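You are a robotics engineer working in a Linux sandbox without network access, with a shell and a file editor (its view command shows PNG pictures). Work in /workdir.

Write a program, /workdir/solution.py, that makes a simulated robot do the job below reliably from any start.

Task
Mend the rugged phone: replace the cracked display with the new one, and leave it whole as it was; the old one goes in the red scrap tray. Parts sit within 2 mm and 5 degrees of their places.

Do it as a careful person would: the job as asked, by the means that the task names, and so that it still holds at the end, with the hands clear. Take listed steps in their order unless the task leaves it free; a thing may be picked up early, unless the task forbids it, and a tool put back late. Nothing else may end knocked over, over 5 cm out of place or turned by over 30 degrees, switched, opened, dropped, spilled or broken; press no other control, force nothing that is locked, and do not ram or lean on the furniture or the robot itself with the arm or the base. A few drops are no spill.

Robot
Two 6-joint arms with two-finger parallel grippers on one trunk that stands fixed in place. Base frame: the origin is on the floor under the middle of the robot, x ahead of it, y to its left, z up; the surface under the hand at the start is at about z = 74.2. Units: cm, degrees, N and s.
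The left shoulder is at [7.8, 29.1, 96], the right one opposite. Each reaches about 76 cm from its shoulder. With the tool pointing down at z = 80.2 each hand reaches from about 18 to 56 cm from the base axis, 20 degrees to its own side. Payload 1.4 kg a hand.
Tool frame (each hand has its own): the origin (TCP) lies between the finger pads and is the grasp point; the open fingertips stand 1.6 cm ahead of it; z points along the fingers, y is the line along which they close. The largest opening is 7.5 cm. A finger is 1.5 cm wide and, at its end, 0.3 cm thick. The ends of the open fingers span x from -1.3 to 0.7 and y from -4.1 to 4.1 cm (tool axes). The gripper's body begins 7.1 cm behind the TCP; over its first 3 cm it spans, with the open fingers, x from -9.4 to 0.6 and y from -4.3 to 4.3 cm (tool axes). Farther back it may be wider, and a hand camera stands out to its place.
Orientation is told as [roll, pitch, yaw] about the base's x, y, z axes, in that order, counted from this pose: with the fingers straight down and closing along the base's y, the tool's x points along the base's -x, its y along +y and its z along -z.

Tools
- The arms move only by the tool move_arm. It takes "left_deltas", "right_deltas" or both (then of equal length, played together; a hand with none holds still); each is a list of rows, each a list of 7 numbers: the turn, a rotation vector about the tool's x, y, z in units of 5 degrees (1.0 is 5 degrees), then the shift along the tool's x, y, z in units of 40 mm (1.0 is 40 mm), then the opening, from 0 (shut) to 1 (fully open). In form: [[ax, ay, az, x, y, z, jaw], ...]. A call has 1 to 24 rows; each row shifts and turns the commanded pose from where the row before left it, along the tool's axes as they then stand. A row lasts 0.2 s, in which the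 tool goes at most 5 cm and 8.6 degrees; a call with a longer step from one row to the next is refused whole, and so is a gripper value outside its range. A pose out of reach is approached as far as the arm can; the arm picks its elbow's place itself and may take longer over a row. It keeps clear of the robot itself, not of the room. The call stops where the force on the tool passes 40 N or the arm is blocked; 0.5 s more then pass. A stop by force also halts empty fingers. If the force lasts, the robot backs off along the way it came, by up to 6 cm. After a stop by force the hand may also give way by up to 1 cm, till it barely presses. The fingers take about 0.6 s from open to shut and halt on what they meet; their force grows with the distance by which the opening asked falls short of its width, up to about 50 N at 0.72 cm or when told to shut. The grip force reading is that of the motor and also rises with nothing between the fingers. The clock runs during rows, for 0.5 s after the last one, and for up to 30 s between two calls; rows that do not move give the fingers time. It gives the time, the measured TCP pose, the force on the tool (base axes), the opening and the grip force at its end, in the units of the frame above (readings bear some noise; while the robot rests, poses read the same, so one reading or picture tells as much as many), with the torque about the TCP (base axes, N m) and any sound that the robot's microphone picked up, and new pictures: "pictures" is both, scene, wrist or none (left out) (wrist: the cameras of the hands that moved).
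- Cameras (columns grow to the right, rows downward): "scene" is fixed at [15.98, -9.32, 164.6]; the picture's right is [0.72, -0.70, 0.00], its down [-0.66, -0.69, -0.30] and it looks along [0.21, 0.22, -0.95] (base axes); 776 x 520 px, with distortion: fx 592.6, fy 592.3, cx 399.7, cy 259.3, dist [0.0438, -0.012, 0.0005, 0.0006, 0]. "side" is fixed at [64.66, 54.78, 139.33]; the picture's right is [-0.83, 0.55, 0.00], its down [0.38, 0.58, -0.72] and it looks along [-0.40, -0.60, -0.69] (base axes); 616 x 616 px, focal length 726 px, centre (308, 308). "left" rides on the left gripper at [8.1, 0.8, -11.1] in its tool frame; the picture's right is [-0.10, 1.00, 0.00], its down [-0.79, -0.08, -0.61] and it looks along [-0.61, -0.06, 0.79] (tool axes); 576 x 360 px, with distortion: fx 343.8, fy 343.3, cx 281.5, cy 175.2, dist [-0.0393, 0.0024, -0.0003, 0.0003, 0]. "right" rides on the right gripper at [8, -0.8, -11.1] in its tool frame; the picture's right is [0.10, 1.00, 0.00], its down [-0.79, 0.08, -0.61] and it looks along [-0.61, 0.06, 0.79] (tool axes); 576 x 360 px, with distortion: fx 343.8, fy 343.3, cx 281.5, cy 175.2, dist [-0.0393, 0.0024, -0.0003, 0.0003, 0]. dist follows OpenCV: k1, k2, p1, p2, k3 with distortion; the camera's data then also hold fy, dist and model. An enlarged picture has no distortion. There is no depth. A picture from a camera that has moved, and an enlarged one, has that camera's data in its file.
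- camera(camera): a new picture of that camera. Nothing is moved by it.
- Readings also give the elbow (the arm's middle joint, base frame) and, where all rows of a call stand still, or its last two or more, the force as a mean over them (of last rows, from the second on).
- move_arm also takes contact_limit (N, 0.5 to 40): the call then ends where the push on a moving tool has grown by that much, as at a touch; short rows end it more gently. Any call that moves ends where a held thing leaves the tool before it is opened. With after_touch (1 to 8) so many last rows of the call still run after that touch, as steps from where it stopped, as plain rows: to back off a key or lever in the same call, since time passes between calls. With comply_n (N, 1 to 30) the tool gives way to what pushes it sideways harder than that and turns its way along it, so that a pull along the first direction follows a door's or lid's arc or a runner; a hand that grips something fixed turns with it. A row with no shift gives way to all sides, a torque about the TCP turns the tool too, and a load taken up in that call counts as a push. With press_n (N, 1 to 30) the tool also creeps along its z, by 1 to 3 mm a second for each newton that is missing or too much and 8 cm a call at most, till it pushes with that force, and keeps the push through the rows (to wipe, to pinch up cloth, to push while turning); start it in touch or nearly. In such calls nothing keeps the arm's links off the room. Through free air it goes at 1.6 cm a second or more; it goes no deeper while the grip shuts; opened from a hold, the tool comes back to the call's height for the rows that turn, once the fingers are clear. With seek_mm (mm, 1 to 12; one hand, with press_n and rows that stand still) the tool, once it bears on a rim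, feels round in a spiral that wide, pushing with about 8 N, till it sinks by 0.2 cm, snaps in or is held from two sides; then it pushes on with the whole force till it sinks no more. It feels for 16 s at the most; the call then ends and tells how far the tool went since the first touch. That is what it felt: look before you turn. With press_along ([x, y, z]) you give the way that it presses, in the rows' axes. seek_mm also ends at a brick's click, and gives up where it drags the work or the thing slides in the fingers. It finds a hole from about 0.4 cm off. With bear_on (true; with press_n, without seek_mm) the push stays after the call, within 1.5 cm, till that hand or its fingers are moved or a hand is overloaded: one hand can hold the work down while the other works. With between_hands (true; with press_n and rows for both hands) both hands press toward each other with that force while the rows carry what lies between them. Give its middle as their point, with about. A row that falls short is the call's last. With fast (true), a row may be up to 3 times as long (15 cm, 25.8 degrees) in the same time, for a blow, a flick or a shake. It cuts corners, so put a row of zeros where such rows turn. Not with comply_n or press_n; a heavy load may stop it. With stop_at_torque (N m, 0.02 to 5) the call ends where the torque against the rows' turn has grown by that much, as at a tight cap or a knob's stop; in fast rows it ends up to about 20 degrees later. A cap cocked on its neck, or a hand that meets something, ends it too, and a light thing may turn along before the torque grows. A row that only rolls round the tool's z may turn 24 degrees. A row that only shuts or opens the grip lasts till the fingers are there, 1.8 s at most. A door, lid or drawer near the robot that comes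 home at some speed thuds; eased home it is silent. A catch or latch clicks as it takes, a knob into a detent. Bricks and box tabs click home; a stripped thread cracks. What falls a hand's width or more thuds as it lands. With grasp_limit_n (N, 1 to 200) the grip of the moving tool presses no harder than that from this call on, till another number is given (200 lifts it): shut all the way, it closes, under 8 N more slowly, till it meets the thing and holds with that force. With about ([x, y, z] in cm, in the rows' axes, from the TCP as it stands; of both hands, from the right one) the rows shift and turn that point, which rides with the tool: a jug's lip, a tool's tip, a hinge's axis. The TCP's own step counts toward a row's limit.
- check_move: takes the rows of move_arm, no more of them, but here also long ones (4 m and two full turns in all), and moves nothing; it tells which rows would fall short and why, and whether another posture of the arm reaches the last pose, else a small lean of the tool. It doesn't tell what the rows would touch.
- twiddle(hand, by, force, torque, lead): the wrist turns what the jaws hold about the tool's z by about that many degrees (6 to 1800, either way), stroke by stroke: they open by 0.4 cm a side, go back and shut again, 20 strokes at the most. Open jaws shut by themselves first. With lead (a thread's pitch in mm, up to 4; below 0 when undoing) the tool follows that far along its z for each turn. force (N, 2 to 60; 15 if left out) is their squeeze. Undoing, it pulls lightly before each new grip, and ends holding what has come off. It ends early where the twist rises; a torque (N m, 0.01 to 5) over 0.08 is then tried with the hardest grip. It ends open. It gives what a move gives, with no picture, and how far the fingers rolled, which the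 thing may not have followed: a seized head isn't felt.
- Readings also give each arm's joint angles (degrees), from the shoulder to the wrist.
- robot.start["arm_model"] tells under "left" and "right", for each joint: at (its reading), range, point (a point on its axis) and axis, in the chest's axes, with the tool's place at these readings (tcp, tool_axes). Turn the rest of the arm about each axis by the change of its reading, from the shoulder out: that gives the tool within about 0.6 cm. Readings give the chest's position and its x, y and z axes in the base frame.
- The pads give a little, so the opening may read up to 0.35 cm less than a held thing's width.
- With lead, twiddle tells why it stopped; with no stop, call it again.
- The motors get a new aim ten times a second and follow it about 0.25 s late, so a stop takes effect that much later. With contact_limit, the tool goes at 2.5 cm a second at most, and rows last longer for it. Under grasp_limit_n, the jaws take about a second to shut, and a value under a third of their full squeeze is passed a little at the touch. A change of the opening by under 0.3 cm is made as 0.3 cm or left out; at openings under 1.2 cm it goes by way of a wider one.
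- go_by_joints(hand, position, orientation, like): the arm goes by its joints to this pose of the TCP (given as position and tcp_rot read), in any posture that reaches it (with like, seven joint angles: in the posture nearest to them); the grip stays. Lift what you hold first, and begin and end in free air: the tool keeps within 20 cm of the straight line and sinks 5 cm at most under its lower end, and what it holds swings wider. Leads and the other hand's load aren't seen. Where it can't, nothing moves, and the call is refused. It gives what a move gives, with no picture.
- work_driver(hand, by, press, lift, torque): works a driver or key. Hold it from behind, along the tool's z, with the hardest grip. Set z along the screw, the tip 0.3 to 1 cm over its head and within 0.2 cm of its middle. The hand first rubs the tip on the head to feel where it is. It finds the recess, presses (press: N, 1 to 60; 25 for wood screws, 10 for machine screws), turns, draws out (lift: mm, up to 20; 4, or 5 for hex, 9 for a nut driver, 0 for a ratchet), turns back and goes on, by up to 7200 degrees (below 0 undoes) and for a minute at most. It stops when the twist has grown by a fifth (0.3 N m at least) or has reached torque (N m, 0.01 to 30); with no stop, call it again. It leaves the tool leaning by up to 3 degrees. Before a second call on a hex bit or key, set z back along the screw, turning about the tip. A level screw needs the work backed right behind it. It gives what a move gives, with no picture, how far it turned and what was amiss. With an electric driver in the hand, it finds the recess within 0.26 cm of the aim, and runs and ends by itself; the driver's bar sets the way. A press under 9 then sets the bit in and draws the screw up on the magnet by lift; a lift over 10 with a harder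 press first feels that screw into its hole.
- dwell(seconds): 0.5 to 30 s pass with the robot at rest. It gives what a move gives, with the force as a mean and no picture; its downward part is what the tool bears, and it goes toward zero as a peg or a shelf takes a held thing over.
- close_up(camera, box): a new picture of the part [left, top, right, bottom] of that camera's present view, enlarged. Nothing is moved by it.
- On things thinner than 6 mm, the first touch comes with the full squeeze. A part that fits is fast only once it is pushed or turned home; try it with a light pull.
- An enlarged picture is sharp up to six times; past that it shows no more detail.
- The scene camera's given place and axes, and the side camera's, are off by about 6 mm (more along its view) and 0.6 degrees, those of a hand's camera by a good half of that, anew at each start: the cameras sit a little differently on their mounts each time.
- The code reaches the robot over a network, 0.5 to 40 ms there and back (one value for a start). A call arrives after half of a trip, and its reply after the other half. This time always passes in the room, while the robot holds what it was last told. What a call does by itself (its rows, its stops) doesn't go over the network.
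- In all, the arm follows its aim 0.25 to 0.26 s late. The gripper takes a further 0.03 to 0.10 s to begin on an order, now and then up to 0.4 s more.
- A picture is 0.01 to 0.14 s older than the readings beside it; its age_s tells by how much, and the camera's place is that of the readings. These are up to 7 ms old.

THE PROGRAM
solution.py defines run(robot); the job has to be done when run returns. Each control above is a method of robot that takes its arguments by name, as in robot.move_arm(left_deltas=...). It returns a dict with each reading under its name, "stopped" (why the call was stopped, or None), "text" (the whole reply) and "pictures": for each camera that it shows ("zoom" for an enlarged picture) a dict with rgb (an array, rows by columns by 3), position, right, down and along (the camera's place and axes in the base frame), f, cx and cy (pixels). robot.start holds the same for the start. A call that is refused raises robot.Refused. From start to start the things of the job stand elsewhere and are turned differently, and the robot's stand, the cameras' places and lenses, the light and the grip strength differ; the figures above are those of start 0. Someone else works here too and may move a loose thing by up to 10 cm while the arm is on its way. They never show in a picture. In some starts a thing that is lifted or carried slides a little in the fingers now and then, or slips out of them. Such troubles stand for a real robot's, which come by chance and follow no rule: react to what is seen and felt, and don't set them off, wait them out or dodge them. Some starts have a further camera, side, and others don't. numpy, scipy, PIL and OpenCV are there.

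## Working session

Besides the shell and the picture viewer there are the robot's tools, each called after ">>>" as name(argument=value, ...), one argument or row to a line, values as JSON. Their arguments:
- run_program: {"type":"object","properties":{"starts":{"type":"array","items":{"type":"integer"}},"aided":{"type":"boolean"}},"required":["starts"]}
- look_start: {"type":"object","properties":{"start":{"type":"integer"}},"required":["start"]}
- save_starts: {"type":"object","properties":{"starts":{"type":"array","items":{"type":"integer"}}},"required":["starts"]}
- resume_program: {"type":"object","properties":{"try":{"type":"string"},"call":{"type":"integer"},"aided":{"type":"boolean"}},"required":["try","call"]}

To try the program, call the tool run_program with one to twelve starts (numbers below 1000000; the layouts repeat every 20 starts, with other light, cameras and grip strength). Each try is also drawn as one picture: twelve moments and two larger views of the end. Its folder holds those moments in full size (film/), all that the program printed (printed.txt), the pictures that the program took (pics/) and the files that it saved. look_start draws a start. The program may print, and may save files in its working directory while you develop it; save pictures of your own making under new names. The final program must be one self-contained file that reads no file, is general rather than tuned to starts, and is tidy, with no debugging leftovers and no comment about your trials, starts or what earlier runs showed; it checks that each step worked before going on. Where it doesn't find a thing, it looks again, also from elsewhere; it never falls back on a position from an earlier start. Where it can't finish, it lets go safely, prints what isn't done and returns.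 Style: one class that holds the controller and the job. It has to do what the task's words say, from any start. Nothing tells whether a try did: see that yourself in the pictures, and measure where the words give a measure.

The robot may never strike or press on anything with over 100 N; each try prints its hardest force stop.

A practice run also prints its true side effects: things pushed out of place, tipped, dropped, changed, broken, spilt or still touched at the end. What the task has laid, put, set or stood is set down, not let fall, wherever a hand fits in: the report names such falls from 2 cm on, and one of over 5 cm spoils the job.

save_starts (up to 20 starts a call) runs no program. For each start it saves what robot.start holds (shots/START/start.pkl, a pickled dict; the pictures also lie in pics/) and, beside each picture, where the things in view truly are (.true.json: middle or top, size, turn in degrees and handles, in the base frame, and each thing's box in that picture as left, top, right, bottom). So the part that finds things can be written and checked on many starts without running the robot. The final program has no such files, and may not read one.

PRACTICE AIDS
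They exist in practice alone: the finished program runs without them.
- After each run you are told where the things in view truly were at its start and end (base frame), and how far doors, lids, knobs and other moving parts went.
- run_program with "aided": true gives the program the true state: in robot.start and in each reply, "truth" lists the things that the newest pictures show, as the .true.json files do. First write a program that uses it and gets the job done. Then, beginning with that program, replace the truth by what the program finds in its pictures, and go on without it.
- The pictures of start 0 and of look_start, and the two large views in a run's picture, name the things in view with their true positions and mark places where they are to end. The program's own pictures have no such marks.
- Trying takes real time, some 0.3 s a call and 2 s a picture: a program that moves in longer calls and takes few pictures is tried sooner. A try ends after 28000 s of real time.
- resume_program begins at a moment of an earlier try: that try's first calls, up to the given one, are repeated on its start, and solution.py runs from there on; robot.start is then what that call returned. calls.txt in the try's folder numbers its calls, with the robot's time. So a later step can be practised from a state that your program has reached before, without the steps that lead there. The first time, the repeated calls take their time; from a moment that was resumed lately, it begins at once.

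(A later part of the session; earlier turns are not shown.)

```bash
cd /workdir; sed -n 1,330p dev/p1.py
```

```text
"""Replace the cracked display of a rugged phone.

The left hand takes the phone apart and builds it up again. The right hand holds the phone down
while the snap fits are pulled off, and lays the old display in the scrap tray. Every grasp and
every fit is steered by matching the parts' edges in the hand camera's pictures.
Units are cm, degrees and N. A pose is a 4 x 4 matrix.
"""
import itertools
import re

import cv2
import numpy as np
from scipy.ndimage import maximum_filter1d
from scipy.optimize import differential_evolution, linprog
from scipy.spatial import ConvexHull
from scipy.spatial.transform import Rotation


# ---------------------------------------------------------------- geometry

DOWN = np.diag([-1., 1., -1.])      # the tool's axes with the fingers straight down


def pose(place=(0, 0, 0), axes=None):
    T = np.eye(4)
    T[:3, 3] = place
    if axes is not None:
        T[:3, :3] = axes
    return T


def turn(x=0., y=0., z=0.):
    return Rotation.from_euler('xyz', [x, y, z], degrees=True).as_matrix()


def rise(height):
    return pose([0, 0, height])


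def inv(T):
    return pose(-T[:3, :3].T @ T[:3, 3], T[:3, :3].T)


def apply(T, points):
    return np.asarray(points) @ T[:3, :3].T + T[:3, 3]


def twist(v):
    return pose(v[:3], Rotation.from_rotvec(v[3:], degrees=True).as_matrix())


def gap(A, B):
    """The shift and the rotation vector that lead from pose B to pose A."""
    turned = Rotation.from_matrix(A[:3, :3] @ B[:3, :3].T).as_rotvec(degrees=True)
    return np.r_[A[:3, 3] - B[:3, 3], turned]


def stepped(T, v):
    return pose(T[:3, 3] + v[:3], twist(v)[:3, :3] @ T[:3, :3])


def between(A, B, step, angle):
    """Evenly spaced poses from just after A up to B."""
    v = gap(B, A)
    count = max(1, int(np.ceil(max(np.linalg.norm(v[:3]) / step, np.linalg.norm(v[3:]) / angle))))
    return [stepped(A, v * (i + 1) / count) for i in range(count)]


def heading(T):
    return np.degrees(np.arctan2(-T[0, 1], T[1, 1]))


def flat(x, y, z, yaw):
    return pose([x, y, z], turn(z=yaw))


def corners(x, y, z):
    return np.array(list(itertools.product(x, y, z)), float)


def sphere(count):
    """Directions spread evenly over a sphere, and the six along the axes."""
    z, angle = np.linspace(-1, 1, count), np.arange(count) * np.pi * (3 - 5 ** .5)
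    return np.r_[np.c_[np.sqrt(1 - z ** 2) * np.cos(angle), np.sqrt(1 - z ** 2) * np.sin(angle), z], np.eye(3), -np.eye(3)]


DIRECTIONS = sphere(1500).astype(np.float32)


def extents(T, pieces):
    """Where each convex piece begins and ends along each of the directions."""
    along = [apply(T, piece).astype(np.float32) @ DIRECTIONS.T for piece in pieces]
    return np.array([(a.min(0), a.max(0)) for a in along])


def clearance(these, those):
    """The narrowest gap between two sets of pieces, given by their extents."""
    return (those[:, None, 0] - these[None, :, 1]).max(2).min()


# ---------------------------------------------------------------- the arms

JOINTS = [0, 1, 3, 4, 5, 6]                         # the six joints among the seven readings
STIFFNESS = np.array([80., 80, 80, 10, 10, 10])     # N m per radian
BACKLASH = np.array([.1, 0, 0, .07, .09, .12])      # degrees by which a link trails its motor
FRICTION = [[.46, 1.3, .85, .66, .66, .6],          # degrees by which a joint trails, going up
            [.46, 1.9, 1.1, .68, .72, .62]]         # and going down


def arm_model(start, hand):
    model = start['arm_model'][hand]
    chest = pose(start['chest position'], np.array(start['chest axes']).T)
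    axis = np.array(model['axis'])[JOINTS] @ chest[:3, :3].T
    tool = pose(model['tcp'], Rotation.from_matrix(np.array(model['tool_axes']).T).as_matrix())
    return dict(at=np.array(model['at'])[JOINTS], range=np.array(model['range'])[JOINTS],
                point=apply(chest, np.array(model['point'])[JOINTS]),
                axis=axis / np.linalg.norm(axis, axis=1)[:, None], tool=chest @ tool)


def chain(arm, q):
    """The tool's pose, and a point on each joint's axis and its direction."""
    turns = Rotation.from_rotvec(arm['axis'] * (q - arm['at'])[:, None], degrees=True).as_matrix()
    T, points, axes = np.eye(4), [], []
    for point, axis, R in zip(arm['point'], arm['axis'], turns):
        points.append(apply(T, point))
        axes.append(T[:3, :3] @ axis)
        T = T @ pose(point - R @ point, R)
    return T @ arm['tool'], np.array(points), np.array(axes)


def forward(arm, q):
    return chain(arm, q)[0]


def jacobian(arm, q):
    T, points, axes = chain(arm, q)
    return np.vstack([np.radians(np.cross(axes, T[:3, 3] - points)).T, axes.T])


def inverse(arm, T, q):
    """Joint angles near q that give the pose T, or None."""
    q = np.array(q, float)
    for _ in range(25):
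        error = gap(T, forward(arm, q))
        if np.abs(error).max() < 1e-3:
            return q
        J = jacobian(arm, q)
        step = np.linalg.solve(J.T @ J + 1e-5 * np.eye(6), J.T @ error)
        q += step * min(1, 25 / np.abs(step).max())
        q[2] = max(q[2], 15)
    return None


def posture(arm, T):
    """The elbow-up joint angles that give the pose T, or None if a joint would be near its end."""
    wrist = apply(T, [-4.4, 0, -16.6]) - arm['point'][0]
    swing = -np.degrees(np.arctan2(wrist[1], wrist[0]))
    q = inverse(arm, T, [swing, 40, 85, 45, 90, 0])
    if q is None:
        return None
    q[5] = (q[5] + 180) % 360 - 180
    inside = (q > arm['range'][:, 0] + 5) & (q < arm['range'][:, 1] - 5)
    return q if inside.all() and q[2] > 35 else None


def pushing(arm, q, force):
    """The commanded pose that makes the soft joints, standing at q, push with this force."""
    torque = np.degrees(jacobian(arm, q)[:3].T @ force) / 100
    return forward(arm, q + np.degrees(torque / STIFFNESS))


# ---------------------------------------------------------------- what the things look like

# Colour, and how much darker and brighter than that it may appear next to its neighbours.
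MATERIALS = dict(
    mat=((118, 138, 120), .7, 1.05), blue=((38, 61, 102), .65, 1.2), yellow=((148, 151, 44), .55, 1.1),
    orange=((203, 97, 28), .4, 1.1), grey=((88, 90, 88), .55, 1.4), black=((22, 22, 22), .5, 1.5),
    glass=((16, 16, 16), .4, 14), metal=((130, 132, 130), .45, 1.8), deck=((95, 96, 94), .8, 1.3),
    cell=((52, 52, 52), .8, 1.15), board=((30, 88, 48), .7, 1.2), red=((150, 52, 48), .5, 1.3),
    finger=((42, 42, 42), .6, 1.2), shade=((118, 138, 120), .35, 1.2), worktop=((125, 130, 131), .7, 1.1))
NAMES = list(MATERIALS)
MAT, SHADE, WORKTOP, METAL, BLACK, GLASS, FINGER = map(
    NAMES.index, ('mat', 'shade', 'worktop', 'metal', 'black', 'glass', 'finger'))


def tones(rgb):
    """Brightness, red against green and yellow against blue, on a log scale."""
    r, g, b = np.moveaxis(np.log(np.asarray(rgb, np.float32) + 14), -1, 0)
    return np.stack([(r + g + b) / 5, r - g, (r + g) / 2 - b], -1)


TONE = tones([colour for colour, _, _ in MATERIALS.values()])
BRIGHTNESS = tones([[np.multiply(colour, k) for k in span] for colour, *span in MATERIALS.values()])[..., 0]


def block(material, x, y, z, radius=0., edges=True, step=.22):
    """An upright block with rounded corners: its bounding planes and points along its edges."""
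    middle = np.array([np.mean(x), np.mean(y), np.mean(z)])
    core = np.array([np.ptp(x), np.ptp(y), np.ptp(z)]) / 2 - [radius, radius, 0]
    around = np.arange(16) * np.pi / 8
    normals = np.r_[np.c_[np.cos(around), np.sin(around), 0 * around], [[0, 0, 1], [0, 0, -1]]]
    offsets = normals @ middle + np.abs(normals) @ core + radius * (normals[:, 2] == 0)
    points, tangents = [], []
    for k in range(4 if edges else 0):
        out = turn(z=90 * k)[:, 0].round()
        along = np.array([-out[1], out[0], 0])
        depth, half = abs(out @ core), abs(along @ core)
        count = int(2 * half / step)
        rim = [(out * (depth + radius) + along * half * (2 * (i + .5) / count - 1), out) for i in range(count)]
        count = int(np.ceil(2.4 * radius / step))
        for angle in (np.arange(count) + .5) / max(count, 1) * np.pi / 2:
            normal = out * np.cos(angle) + along * np.sin(angle)
            rim.append((out * depth + along * half + normal * radius, normal))
        for (point, normal), level in itertools.product(rim, (core[2], -core[2])[:1 + (core[2] > .03)]):
            points.append(middle + point + [0, 0, level])
            tangents.append([-normal[1], normal[0], 0])
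    return dict(material=NAMES.index(material), normals=normals, offsets=offsets, corners=corners(x, y, z),
                points=np.reshape(points, (-1, 3)), tangents=np.reshape(tangents, (-1, 3)))


def lump(material, points):
    """A convex body that hides what lies behind it."""
    planes = np.resize(np.unique(ConvexHull(points).equations.round(5), axis=0), (18, 4))
    return dict(material=NAMES.index(material), normals=planes[:, :3], offsets=-planes[:, 3], corners=points,
                points=np.zeros((0, 3)), tangents=np.zeros((0, 3)))


def span(half):
    return -half, half


def fixture_shape():
    shape = [block('blue', span(9.18), span(4.535), (0, .83), .79),
             block('black', span(5.2), span(1.9), (.83, 1.4), edges=False),
             lump('yellow', [[x, y, z] for x, y in ((7.5, -1.1), (7.5, 1.1), (8.9, 0)) for z in (.7, .85)])]
    for a, b in itertools.product((1, -1), repeat=2):
        shape += [block('black', (a * 5.75, a * 7.73), (b * 2.955, b * 3.38), (.83, 1.81)),
                  block('black', (a * 7.29, a * 7.73), (b * 1.18, b * 3.38), (.83, 1.81)),
                  block('metal', (a * 8.29, a * 8.89), (b * 3.645, b * 4.245), (.88, .92), .3, step=.15)]
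    return shape


def body_shape():
    shape = [block('black', span(7.2), span(2.845), (1.39, 2.42), .5),
             block('deck', span(7.2), span(2.845), (2.42, 2.43), .5),
             block('cell', (-4.5, 1.38), span(2.), (2.43, 2.44), .3),
             block('board', (2.08, 4.59), span(2.), (2.43, 2.44), .2),
             block('orange', (5.21, 5.62), span(1.72), (2.43, 2.44))]
    for a in (1, -1):
        shape += [block('black', (a * 5.69, a * 6.555), span(2.4), (2.43, 2.55)),
                  block('black', span(4.98), (a * 2.52, a * 2.665), (2.43, 2.56))]
        shape += [block('metal', (a * 5.85, a * 6.15), (b * 1.45, b * 1.75), (2.55, 2.86), .15, edges=False)
                  for b in (1, -1)]
    return shape


def display_shape(dark=0):
    """Its polished sides may mirror something dark, up to so far from its middle."""
    shape = [block('metal', span(5.19), span(2.475), (0, .45), .3, edges=False),
             block('glass', span(5.19), span(2.48), (.45, .47), .3),
             block('orange', (5, 5.65), span(1.72), (0, .08)),
             block('metal', (-5.65, -5), span(1.72), (0, .08))]
    return shape + [block('glass', span(dark), span(2.48), (0, .45), .1, edges=dark > 5)] * bool(dark)


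def bracket_shape(mirrored, holes):
    """Its polished sides mirror what lies beside it."""
    shape = [block('metal', span(.517), span(2.185), (0 if mirrored == 'metal' else .37, .39), step=.15),
             block('metal', span(.515), span(2.18), (0, .37), edges=False),
             block(mirrored, span(.517), span(1.72 if mirrored == 'orange' else 2.185), (0, .37), edges=False)]
    return shape + [block(holes, span(.205), (b * 1.385, b * 1.795), (.39, .4), .205, step=.12) for b in (1, -1)]


def bezel_shape():
    shape = []
    for a in (1, -1):
        shape += [block('yellow', span(6.7), (a * 2.29, a * 3.005), (.66, .68)),
                  block('yellow', span(6.7), (a * 2.72, a * 3.005), (0, .66)),
                  block('yellow', (a * 4.98, a * 6.7), span(2.5), (.66, .68)),
                  block('yellow', (a * 6.2, a * 7.2), span(3.005), (0, .68), .5),
                  block('black', (a * 5.36, a * 5.52), span(.8), (.68, .7), edges=False)]
    return shape


def bumper_shape(material, end):
    return [block(material, span(.835), span(3.275), (.98, 1.33), .18),
            block(material, (end * .6, end * .86), span(3.065), (0, .98))] + [
        block(material, (-end * .85, end * .86), (b * 3.065, b * 3.305), (0, .98)) for b in (1, -1)]


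def tray_shape():
    shape = [block('red', span(8.), span(5.5), (0, .4), .9)]
    for a in (1, -1):
        shape += [block('red', span(7.4), (a * 5.2, a * 5.5), (.4, 2.4)),
                  block('red', (a * 7.7, a * 8.), span(4.9), (.4, 2.4))]
    return shape


def rest_shape():
    return [block('black', span(3.4), span(2.), (0, 1.1), edges=False)]


def worktop_shape():
    """The bare bench on either side of the mat."""
    return [block('worktop', span(40), (side * 30, side * 70), (-2, -1), edges=False) for side in (1, -1)]


def hand_pieces(hand, opening, margin=0.):
    """The corners of the convex pieces of a hand: fingers from the tips up, body, wrist and camera."""
    levels = [(1.6 + margin, -.45, .3), (.2, -1.75, .65), (-2, -3.7, 1.6), (-5.2, -6.2, 2.6), (-6.2, -9.4, 3.5),
              (-7.3, -9.4, 3.5)]
    pieces = [np.array([[x, side * y, z] for z, back, thick in pair for x in (back - margin, .65 + margin)
                        for y in (opening / 2 - margin, opening / 2 + thick + margin)])
              for pair in zip(levels, levels[1:]) for side in (1, -1)]
    side = 1 if hand == 'left' else -1
    camera = pose([8.1, .8 * side, -11.1], turn(y=-37.6))
    return pieces + [corners((-9.4 - margin, .65 + margin), span(4.3 + margin), (-10.1, -7.1 + margin)),
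                     corners((-7.4, -1.4), span(3), (-22, -10)),
                     apply(camera, corners(span(1.3), span(1.3), (-2.6, -.4)))]


def hand_shape(hand, opening, margin):
    return [lump('finger', piece) for piece in hand_pieces(hand, opening, margin)]


def finger_outline(opening):
    """Points along the fingers' outline as the hand camera sees it, and their tangents."""
    lines = [((-1.711, .006, .2), (-.504, .016, 1.618), 8), ((-.504, .016, 1.618), (.6, .016, 1.608), 8),
             ((.62, .14, 1.6), (.62, .22, 1.6), 4), ((.65, .271, 1.55), (.65, .55, 0), 12)]
    points, tangents = [], []
```

```bash
cd /workdir; sed -n 330,640p dev/p1.py; awk 'length>120{print FILENAME": "FNR": "length}' dev/p1.py dev/p2.py
```

```text
    points, tangents = [], []
    for side, (a, b, count) in itertools.product((1, -1), lines):
        a, b = (np.add(end, [0, opening / 2, 0]) * [1, side, 1] for end in (a, b))
        points += list(np.linspace(a + .12 * (b - a), b - .12 * (b - a), count))
        tangents += [(a - b) * side] * count
    return np.array(points), np.array(tangents)


# ---------------------------------------------------------------- matching edges in a picture

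def make_view(picture):
    """A picture without distortion, with its camera's data."""
    rgb, f = picture['rgb'], picture['f']
    centre = np.array([picture['cx'], picture['cy']]) - .5
    if 'dist' in picture:
        lens = [np.array([[f, 0, centre[0]], [0, fy, centre[1]], [0, 0, 1]]) for fy in (picture['fy'], f)]
        rgb = cv2.undistort(rgb, lens[0], np.array(picture['dist']), None, lens[1])
    axes = Rotation.from_matrix(np.c_[picture['right'], picture['down'], picture['along']]).as_matrix()
    return dict(rgb=rgb.astype(np.float32), f=f, centre=centre, size=np.array(rgb.shape[1::-1]),
                pose=pose(picture['position'], axes))


def pixels(view, points):
    return points[..., :2] / np.maximum(points[..., 2:], 1e-3) * view['f'] + view['centre']


def read_at(image, uv):
    uv = uv.astype(np.float32)
    return cv2.remap(image, uv[..., 0], uv[..., 1], cv2.INTER_LINEAR, borderMode=cv2.BORDER_REPLICATE)


def placed(scene, name):
    """The pose of a node of a scene in the frame of the scene's root."""
    return placed(scene, scene[name]['on']) @ scene[name]['pose'] if name in scene else np.eye(4)


def cast(view, scene, uv):
    """The depth and the material of what each pixel shows; the mat where it shows nothing else."""
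    depth, material = np.full(len(uv), 1e3), np.zeros(len(uv), int)
    for name in [name for name, node in scene.items() if node.get('shape')]:
        T = placed(scene, name)
        outline = pixels(view, apply(T, np.concatenate([solid['corners'] for solid in scene[name]['shape']])))
        near = np.flatnonzero(((uv > outline.min(0)) & (uv < outline.max(0))).all(1))
        rays = np.c_[(uv[near] - view['centre']) / view['f'], np.ones(len(near))].astype(np.float32)
        for solid in scene[name]['shape'] if len(near) else ():
            normals = solid['normals'] @ T[:3, :3].T
            slope = normals.astype(np.float32) @ rays.T + 1e-9
            reach = (solid['offsets'] + normals @ T[:3, 3]).astype(np.float32)[:, None] / slope
            enter, leave = np.where(slope < 0, reach, -1e3).max(0), np.where(slope > 0, reach, 1e3).min(0)
            hit = (0 < enter) & (enter < leave) & (enter < depth[near] - 1e-3)
            depth[near[hit]], material[near[hit]] = enter[hit], solid['material']
    return depth, material


def project_edges(view, T, points, tangents):
    uv = pixels(view, apply(T, points))
    along = pixels(view, apply(T, points + .01 * tangents)) - uv
    along /= np.linalg.norm(along, axis=1)[:, None] + 1e-9
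    return dict(points=points, at=apply(T, points), uv=uv, normal=np.c_[-along[:, 1], along[:, 0]],
                lengthwise=np.abs(tangents[:, 0]) > np.abs(tangents[:, 1]))


def chosen(samples, keep):
    return {key: value[keep] for key, value in samples.items()}


def visible_edges(view, scene, names, beyond=-5):
    """The points on these things' edges that show as a border between two materials,
    in the picture or so many pixels beyond it."""
    found = []
    for name in names:
        points, tangents = (np.concatenate([solid[key] for solid in scene[name]['shape']])
                            for key in ('points', 'tangents'))
        found.append(dict(project_edges(view, placed(scene, name), points, tangents),
                          name=np.full(len(points), name)))
    S = {key: np.concatenate([part[key] for part in found]) for key in found[0]}
    S = chosen(S, (S['at'][:, 2] > 1) & (S['uv'] > -beyond).all(1) & (S['uv'] < view['size'] + beyond).all(1))
    beside = S['uv'] + np.array([-3.5, -1, 1, 3.5])[:, None, None] * S['normal']
    depth, material = (a.reshape(4, -1) for a in cast(view, scene, beside.reshape(-1, 2)))
    S['a'], S['b'] = material[1], material[2]
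    behind = (depth - S['at'][:, 2]) / (.08 + 4 * S['at'][:, 2] / view['f'])
    in_front = (np.abs(behind[1:3]) < 1).any(0) & (behind > -3).all(0)
    border = (material[0] == S['a']) & (S['a'] != S['b']) & (S['b'] == material[3])
    faint = np.isin(material, (BLACK, GLASS)).all(0) | np.isin(material, (METAL, WORKTOP)).all(0)
    return chosen(S, in_front & border & ~faint & (material != FINGER).all(0))


def by_tint(S):
    """The samples between metal and mat, which differ in tint but not reliably in brightness."""
    return ((np.minimum(S['a'], S['b']) == MAT) & (np.maximum(S['a'], S['b']) == METAL))[:, None, None]


def likeness(S, change):
    """How much each change of tone looks like the border between its sample's two materials."""
    a, b = S['a'][:, None], S['b'][:, None]
    change = np.where(by_tint(S), change * [0, 2, 1], change)
    expected = np.broadcast_to(TONE[b] - TONE[a], change.shape).copy()
    size = np.clip(np.linalg.norm(expected, axis=-1), .25, .6)
    expected[..., 0] = np.clip(change[..., 0], BRIGHTNESS[b, 0] - BRIGHTNESS[a, 1], BRIGHTNESS[b, 1] - BRIGHTNESS[a, 0])
    along = (change * expected).sum(-1) / (np.linalg.norm(expected, axis=-1) + 1e-3)
    cosine = along / (np.linalg.norm(change, axis=-1) + .01)
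    return np.sqrt(np.clip(along / size, 0, 1.3)) * np.clip(cosine, 0, 1) ** 3


def find_edges(view, S, reach):
    """Search across each sample for its border; gives where it is and how good it looks."""
    if not len(S['uv']):
        return S['uv'], np.zeros(0)
    steps = np.arange(-reach - 4, reach + 4.01, .5)
    line = S['uv'][:, None] + steps[:, None] * S['normal'][:, None]
    profile = sum(read_at(view['rgb'], line + k * S['normal'][:, None, ::-1] * [1, -1]) for k in (-1.5, 0, 1.5)) / 3
    tone = tones(profile)
    score = likeness(S, tone[:, 12:-4] - tone[:, 4:-12])
    best = (score * (1 - .35 * (steps[8:-8] / reach) ** 2)).argmax(1)
    rows = np.arange(len(best))
    quality = score[rows, best]
    profile = np.where(by_tint(S), 100 * tone * [0, 1, 0], profile)
    for _ in range(2):
        window = profile[rows[:, None], best[:, None] + np.arange(2, 15)]
        before, after = window[:, :2].mean(1, keepdims=True), window[:, -2:].mean(1, keepdims=True)
        share = ((window - before) * (after - before)).sum(2) / (((after - before) ** 2).sum(2) + 1e-3)
        offset = steps[best + 8] + (.5 - np.clip(share[:, 1:-1], -.2, 1.2)).sum(1) / 2
        best = np.clip(np.round((offset + reach) * 2).astype(int), 0, score.shape[1] - 1)
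    return S['uv'] + offset[:, None] * S['normal'], quality


def find_shifts(view, S, axes, reach, scale=3):
    """The few shifts along the first two of these axes, up to reach, under which the samples match best.
    Lengthwise and crosswise edges count alike, however many there are of each."""
    if not len(S['uv']):
        return []
    small = cv2.resize(view['rgb'], None, fx=1 / scale, fy=1 / scale, interpolation=cv2.INTER_AREA)
    small = cv2.GaussianBlur(tones(small), (0, 0), .7)
    step = max(scale * np.median(S['at'][:, 2]) / view['f'], reach / 30)
    grid = np.arange(-(reach // step), reach // step + 1) * step
    shifts = np.stack(np.meshgrid(grid, grid), -1).reshape(-1, 2) @ axes[:, :2].T
    groups = [np.flatnonzero(S['lengthwise'] == kind) for kind in (False, True)]
    S = chosen(S, np.concatenate([rows[::len(rows) // 80 + 1] for rows in groups]))
    uv = pixels(view, S['at'][:, None] + shifts)
    sides = [read_at(small, (uv + k * S['normal'][:, None] + .5) / scale - .5) for k in (-4, 4)]
    inside = ((uv > 0) & (uv < view['size'])).all(-1)
    score = np.where(inside, likeness(S, sides[1] - sides[0]), .2).mean(0)
    distance = np.linalg.norm(shifts, axis=1)
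    score *= 1 - .15 * (distance / reach) ** 2
    best = []
    for _ in range(3):
        best.append(shifts[score.argmax()])
        score[np.linalg.norm(shifts - best[-1], axis=1) < 4 * step] = 0
    return best


def adjust(view, scene, priors, S, seen, quality, tolerance):
    """Move the scene's free nodes so that the samples fall on the borders seen; gives the misses."""
    def carried_by(name, node):
        return name == node or name in scene and carried_by(scene[name]['on'], node)

    groups = {name: S['name'] == name for name in set(S['name'])}
    for _ in range(5):
        points = np.zeros_like(S['points'])
        for name, rows in groups.items():
            points[rows] = apply(placed(scene, name), S['points'][rows])
        miss = ((pixels(view, points) - seen) * S['normal']).sum(1)
        depth = points[:, 2:]
        slope = np.c_[S['normal'], -(S['normal'] * points[:, :2] / depth).sum(1)] * view['f'] / depth
        columns, drift = [], []
        for node, (start, spread) in priors.items():
            T = placed(scene, node)
            rows = np.isin(S['name'], [name for name in groups if carried_by(name, node)])
            lever = np.radians(np.cross(points - T[:3, 3], slope))
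            columns.append(np.c_[slope @ T[:3, :3], lever @ T[:3, :3]] * rows[:, None])
            drift.append(gap(inv(start) @ scene[node]['pose'], np.eye(4)))
        J = np.hstack(columns)
        firmness = 1 / np.concatenate([spread for _, spread in priors.values()]) ** 2
        weight = (quality > .4) * quality / (1 + (miss / tolerance) ** 2) ** 2 / (1.5 * tolerance) ** 2
        step = -np.linalg.solve(J.T @ (J * weight[:, None]) + np.diag(firmness),
                                J.T @ (weight * miss) + firmness * np.concatenate(drift))
        for node, v in zip(priors, step.reshape(-1, 6)):
            scene[node]['pose'] = scene[node]['pose'] @ twist(v)
    return miss


def track(view, scene, names, spreads, search=0):
    """Fit the nodes named in spreads, each within its six spreads, to the edges of the named things, which
    may be as far off as search. Gives the share of the edges that match, lengthwise and crosswise alike."""
    def restore(poses):
        for node in priors:
            scene[node]['pose'] = poses[node]

    def fit(start, shift, reaches):
        restore(start)
        if shift is not None:
            S = visible_edges(view, scene, names, 40 * search)
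            adjust(view, scene, priors, S, pixels(view, S['at'] + shift), np.ones(len(S['uv'])), 8.)
        for reach in reaches:
            S = visible_edges(view, scene, names)
            seen, quality = find_edges(view, S, reach)
            miss = adjust(view, scene, priors, S, seen, quality, max(1., reach / 3))
        good = (quality > .4) & (np.abs(miss) < 1.3)
        overall = good.sum() / max(len(good), 30)
        shares = [(good[kind].sum() + 6 * overall) / (kind.sum() + 6) for kind in (S['lengthwise'], ~S['lengthwise'])]
        return np.mean(shares), {node: scene[node]['pose'] for node in priors}

    def shifts(poses, reach):
        restore(poses)
        S = visible_edges(view, scene, names, 40 * search)
        planes = [np.eye(3)] * (reach > 2) + [placed(scene, names[0])[:3, :3]]
        return [(poses, shift, (12, 7, 4, 3)) for axes in planes for shift in find_shifts(view, S, axes, reach)]

    def beginnings():
        if search:
            yield from shifts(first, search)
        else:
            yield from ((first, None, reaches) for reaches in ((6, 4, 3), (12, 7, 4, 3)))
        yield from shifts(best[1], max(search, .6))

    priors = {node: (scene[node]['pose'], np.array(spread, float)) for node, spread in spreads.items()}
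    first = {node: scene[node]['pose'] for node in priors}
    best = (0, first)
    for beginning in beginnings():
        best = max(best, fit(*beginning), key=lambda result: result[0])
        if best[0] > .88:
            break
    restore(best[1])
    return best[0]


# ---------------------------------------------------------------- the bench from above

BENCH = 74.2                # the height of the mat
CELL = .2
GRID = np.stack(np.meshgrid(np.arange(12, 68, CELL), np.arange(-44, 62, CELL), indexing='ij'), -1)


def grown(mask, by):
    return cv2.dilate(mask.astype(np.uint8), np.ones((2 * round(by / CELL) + 1,) * 2)) > 0


def overhead(view, scene, height):
    """The tones of a picture on a level plane of the bench, relative to the mat's, and the materials
    that the scene would show there. What is out of the picture counts as hidden by a finger."""
    uv = pixels(view, apply(placed(scene, 'bench'), np.dstack([GRID, np.full(GRID.shape[:2], height)])))
    inside = ((uv > 3) & (uv < view['size'] - 4)).all(-1)
    known = np.full(inside.shape, FINGER)
    known[inside] = cast(view, scene, uv[inside])[1]
    known[grown(known == FINGER, .6)] = FINGER
    rgb = read_at(cv2.GaussianBlur(view['rgb'], (0, 0), .8), uv)
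    tint = tones(rgb)[..., 1:]
    greenish = (known == MAT) & (np.linalg.norm(tint - TONE[MAT, 1:], axis=-1) < .2) & (rgb[..., 1] > 50)
    if greenish.sum() < 1000:
        return tones(rgb), np.full(inside.shape, FINGER)
    mat = greenish & (tint[..., 0] <= np.percentile(tint[greenish, 0], 20))
    for _ in range(3):
        mat = greenish & (np.linalg.norm(tint - np.median(tint[mat], axis=0), axis=-1) < .07)
    return tones(rgb * np.array(MATERIALS['mat'][0]) / np.median(rgb[mat], axis=0)), known


def resemblance(tone, material):
    """How much each tone looks like a material, from 0 to 1."""
    tint = TONE[material, 1:]
    off_tint = np.linalg.norm(tone[..., 1:] - tint, axis=-1) / (.07 + .3 * max(0, np.linalg.norm(tint) - .2))
    off_light = (tone[..., 0] - np.clip(tone[..., 0], *BRIGHTNESS[material])) / .2
    return np.exp(-(off_tint ** 2 + off_light ** 2) / 2)


def from_above(things, radius):
    """The materials that these things show from above, ringed by mat; -1 elsewhere."""
    steps = np.arange(-round(radius / CELL), round(radius / CELL) + 1)
    uv = np.stack(np.meshgrid(steps, -steps, indexing='ij'), -1).reshape(-1, 2)
    scene = dict(things, bench=dict(on='camera', pose=pose([0, 0, 200], np.diag([1., -1, -1]))))
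    depth, material = (a.reshape(len(steps), -1) for a in cast(dict(f=200 / CELL, centre=0), scene, uv))
    away = cv2.distanceTransform((depth >= 1e3).astype(np.uint8), cv2.DIST_L2, 3) * CELL
    return np.where((away == 0) | (away > .5) & (away < 1.5), material, -1).astype(np.float32)


def best_places(template, tone, known):
    """The few places and headings, best first, at which the bench looks like the template
    rather than like what is known to be there, and like what is known all around."""
    expected = np.max([grown(known == m, .2) * resemblance(tone, {MAT: SHADE, GLASS: BLACK}.get(m, m))
                       for m in np.unique(known)] + [(known == WORKTOP) * resemblance(tone, SHADE)], axis=0)
    materials = [m for m in np.unique(template).astype(int) if m >= 0 and (template == m).sum() > 20]
    looks = {m: expected if m == MAT else resemblance(tone, m) * (1 - .8 * expected) for m in materials}
    looks = {m: np.where(known == FINGER, .3, look).astype(np.float32) for m, look in looks.items()}
    weight = {m: np.sqrt((template == m).sum()) for m in materials if m != MAT}
    middle, yaws, scores = (len(template) - 1) / 2, np.arange(-90, 90, 7.5), []
    for yaw in yaws:
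        turned = cv2.warpAffine(template, cv2.getRotationMatrix2D((middle, middle), yaw, 1), template.shape,
                                flags=cv2.INTER_NEAREST, borderValue=-1)
        mean = {m: cv2.filter2D(looks[m], -1, (turned == m) / np.float32((turned == m).sum()),
                                borderType=cv2.BORDER_CONSTANT) for m in materials}
        scores.append(mean[MAT] ** 2 * sum(mean[m] * weight[m] for m in weight) / sum(weight.values()))
    best, score = np.argmax(scores, 0), np.max(scores, 0)
    found = []
    while score.max() > .12 and len(found) < 4:
        cell = np.unravel_index(score.argmax(), score.shape)
        found.append((*GRID[cell], yaws[best[cell]]))
        score[np.linalg.norm(GRID - GRID[cell], axis=-1) < 1 + middle * CELL / 4] = 0
    return found


def hole_pairs(tone, known):
    """The places and headings of the best pairs of dark spots that lie as far apart as a bracket's holes,
    which are all that tells it from the grey worktop."""
    ring = cv2.circle(np.zeros((5, 5), np.uint8), (2, 2), 2, 1)
    darker = (cv2.erode(tone[..., 0], ring) - tone[..., 0]) * grown(known == WORKTOP, 3)
    found = (darker > .05) & (darker == cv2.dilate(darker, np.ones((5, 5)))) & np.isin(known, (MAT, WORKTOP))
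    spots = GRID[found][np.argsort(-darker[found])]
    return [(*(a + b) / 2, np.degrees(np.arctan2(*(a - b)[::-1])) % 180 - 90)
            for i, a in enumerate(spots) for b in spots[:i] if abs(np.linalg.norm(a - b) - 3.18) < .4][:2]
dev/p1.py: 84: 123
dev/p2.py: 10: 146
dev/p2.py: 21: 133
dev/p2.py: 209: 125
dev/p2.py: 264: 122
dev/p2.py: 407: 122
dev/p2.py: 484: 130
dev/p2.py: 488: 127
dev/p2.py: 515: 123
dev/p2.py: 647: 121
dev/p2.py: 791: 128
dev/p2.py: 950: 124
dev/p2.py: 1004: 122
dev/p2.py: 1015: 121
dev/p2.py: 1230: 121
```

```bash
cd /workdir/dev; cat ed.py; awk 'length>120{print FILENAME": "FNR": "$0}' p1.py p2.py
```

```text
class Ed:
    def __init__(s,p): s.p='/workdir/dev/'+p; s.s=open(s.p).read()
    def __call__(s,a,b):
        assert s.s.count(a)==1,(a,s.s.count(a)); s.s=s.s.replace(a,b); open(s.p,'w').write(s.s)
    def fn(s,name,new,indent='    '):
        import re
        m=re.search(rf'^{indent}def {name}\(.*?(?=^{indent}def |^{indent}# ---|^def |^# ---|^class |^[A-Z]|\Z)',s.s,re.S|re.M); assert m,name
        tail=m.group(0)[len(m.group(0).rstrip('\n')):]
        s.s=s.s[:m.start()]+(indent+new.strip()+tail if new else '')+s.s[m.end():]; open(s.p,'w').write(s.s)
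p1.py: 84:     return np.r_[np.c_[np.sqrt(1 - z ** 2) * np.cos(angle), np.sqrt(1 - z ** 2) * np.sin(angle), z], np.eye(3), -np.eye(3)]
p2.py: 10: # entry, lead: how high above its seat it first meets the phone, and how far beyond it to aim. play: the x, y, z and heading within which it sits.
p2.py: 21:                play=(.062, .07, .065, .8), lead=.06, perch=(.4, .13), mark=-4.5, aloft=1, seated=1, sway=(.1, .1, .005, .05, .05, 1),
p2.py: 209:             pitch, roll, _ = np.degrees(np.arctan(linprog([0, 0, 1], -plan, -least, bounds=[span(1), span(1), span(1e3)]).x))
p2.py: 264:             self.heed(hand, T, self.robot.go_by_joints(hand=hand, position=T[:3, 3].tolist(), orientation=angles.tolist(),
p2.py: 407:         """Grasps with their merits: leaning little, but leaving the elbow well bent with the part at all these places."""
p2.py: 484:         others = np.concatenate([extents(body, SURROUNDINGS)] + [extents(self.where(each), box_of(each)) for each in self.things])
p2.py: 488:                 result = differential_evolution(lambda choice: -merit(choice, along), [(0, leans[along]), *HOLD_CHOICES, spin],
p2.py: 515:         scene[camera] = dict(on='camera', pose=self.in_camera[camera], shape=hand_shape(camera, self.opening(camera), .15))
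p2.py: 647:         uv = pixels(view, apply(placed(self.scene(view), name), corners(span(length + 2), span(width + 2), (0, height))))
p2.py: 791:                    for rank, along in enumerate(alongs) for grasp, merit in self.grasps(hand, name, T, destination, along=along)
p2.py: 950:         self.things[name]['pose'] = inv(self.tool('left')) @ pose(line * (height - self.off_seat(name)[2]) / line[2]) @ part
p2.py: 1004:             self.glide('left', self.seat(name) @ pose([-draw * end, 0, height]) @ inv(self.things[name]['pose']), step=.2)
p2.py: 1015:         self.travel('left', rise(2.2) @ self.seat(name) @ self.best_grasp('left', name, self.seat(name), along=along)[0])
p2.py: 1230:         return steps + [(f'fit the {name}', self.mount, name) for name in list(PARTS)[::-1] if name != 'cracked display']
```

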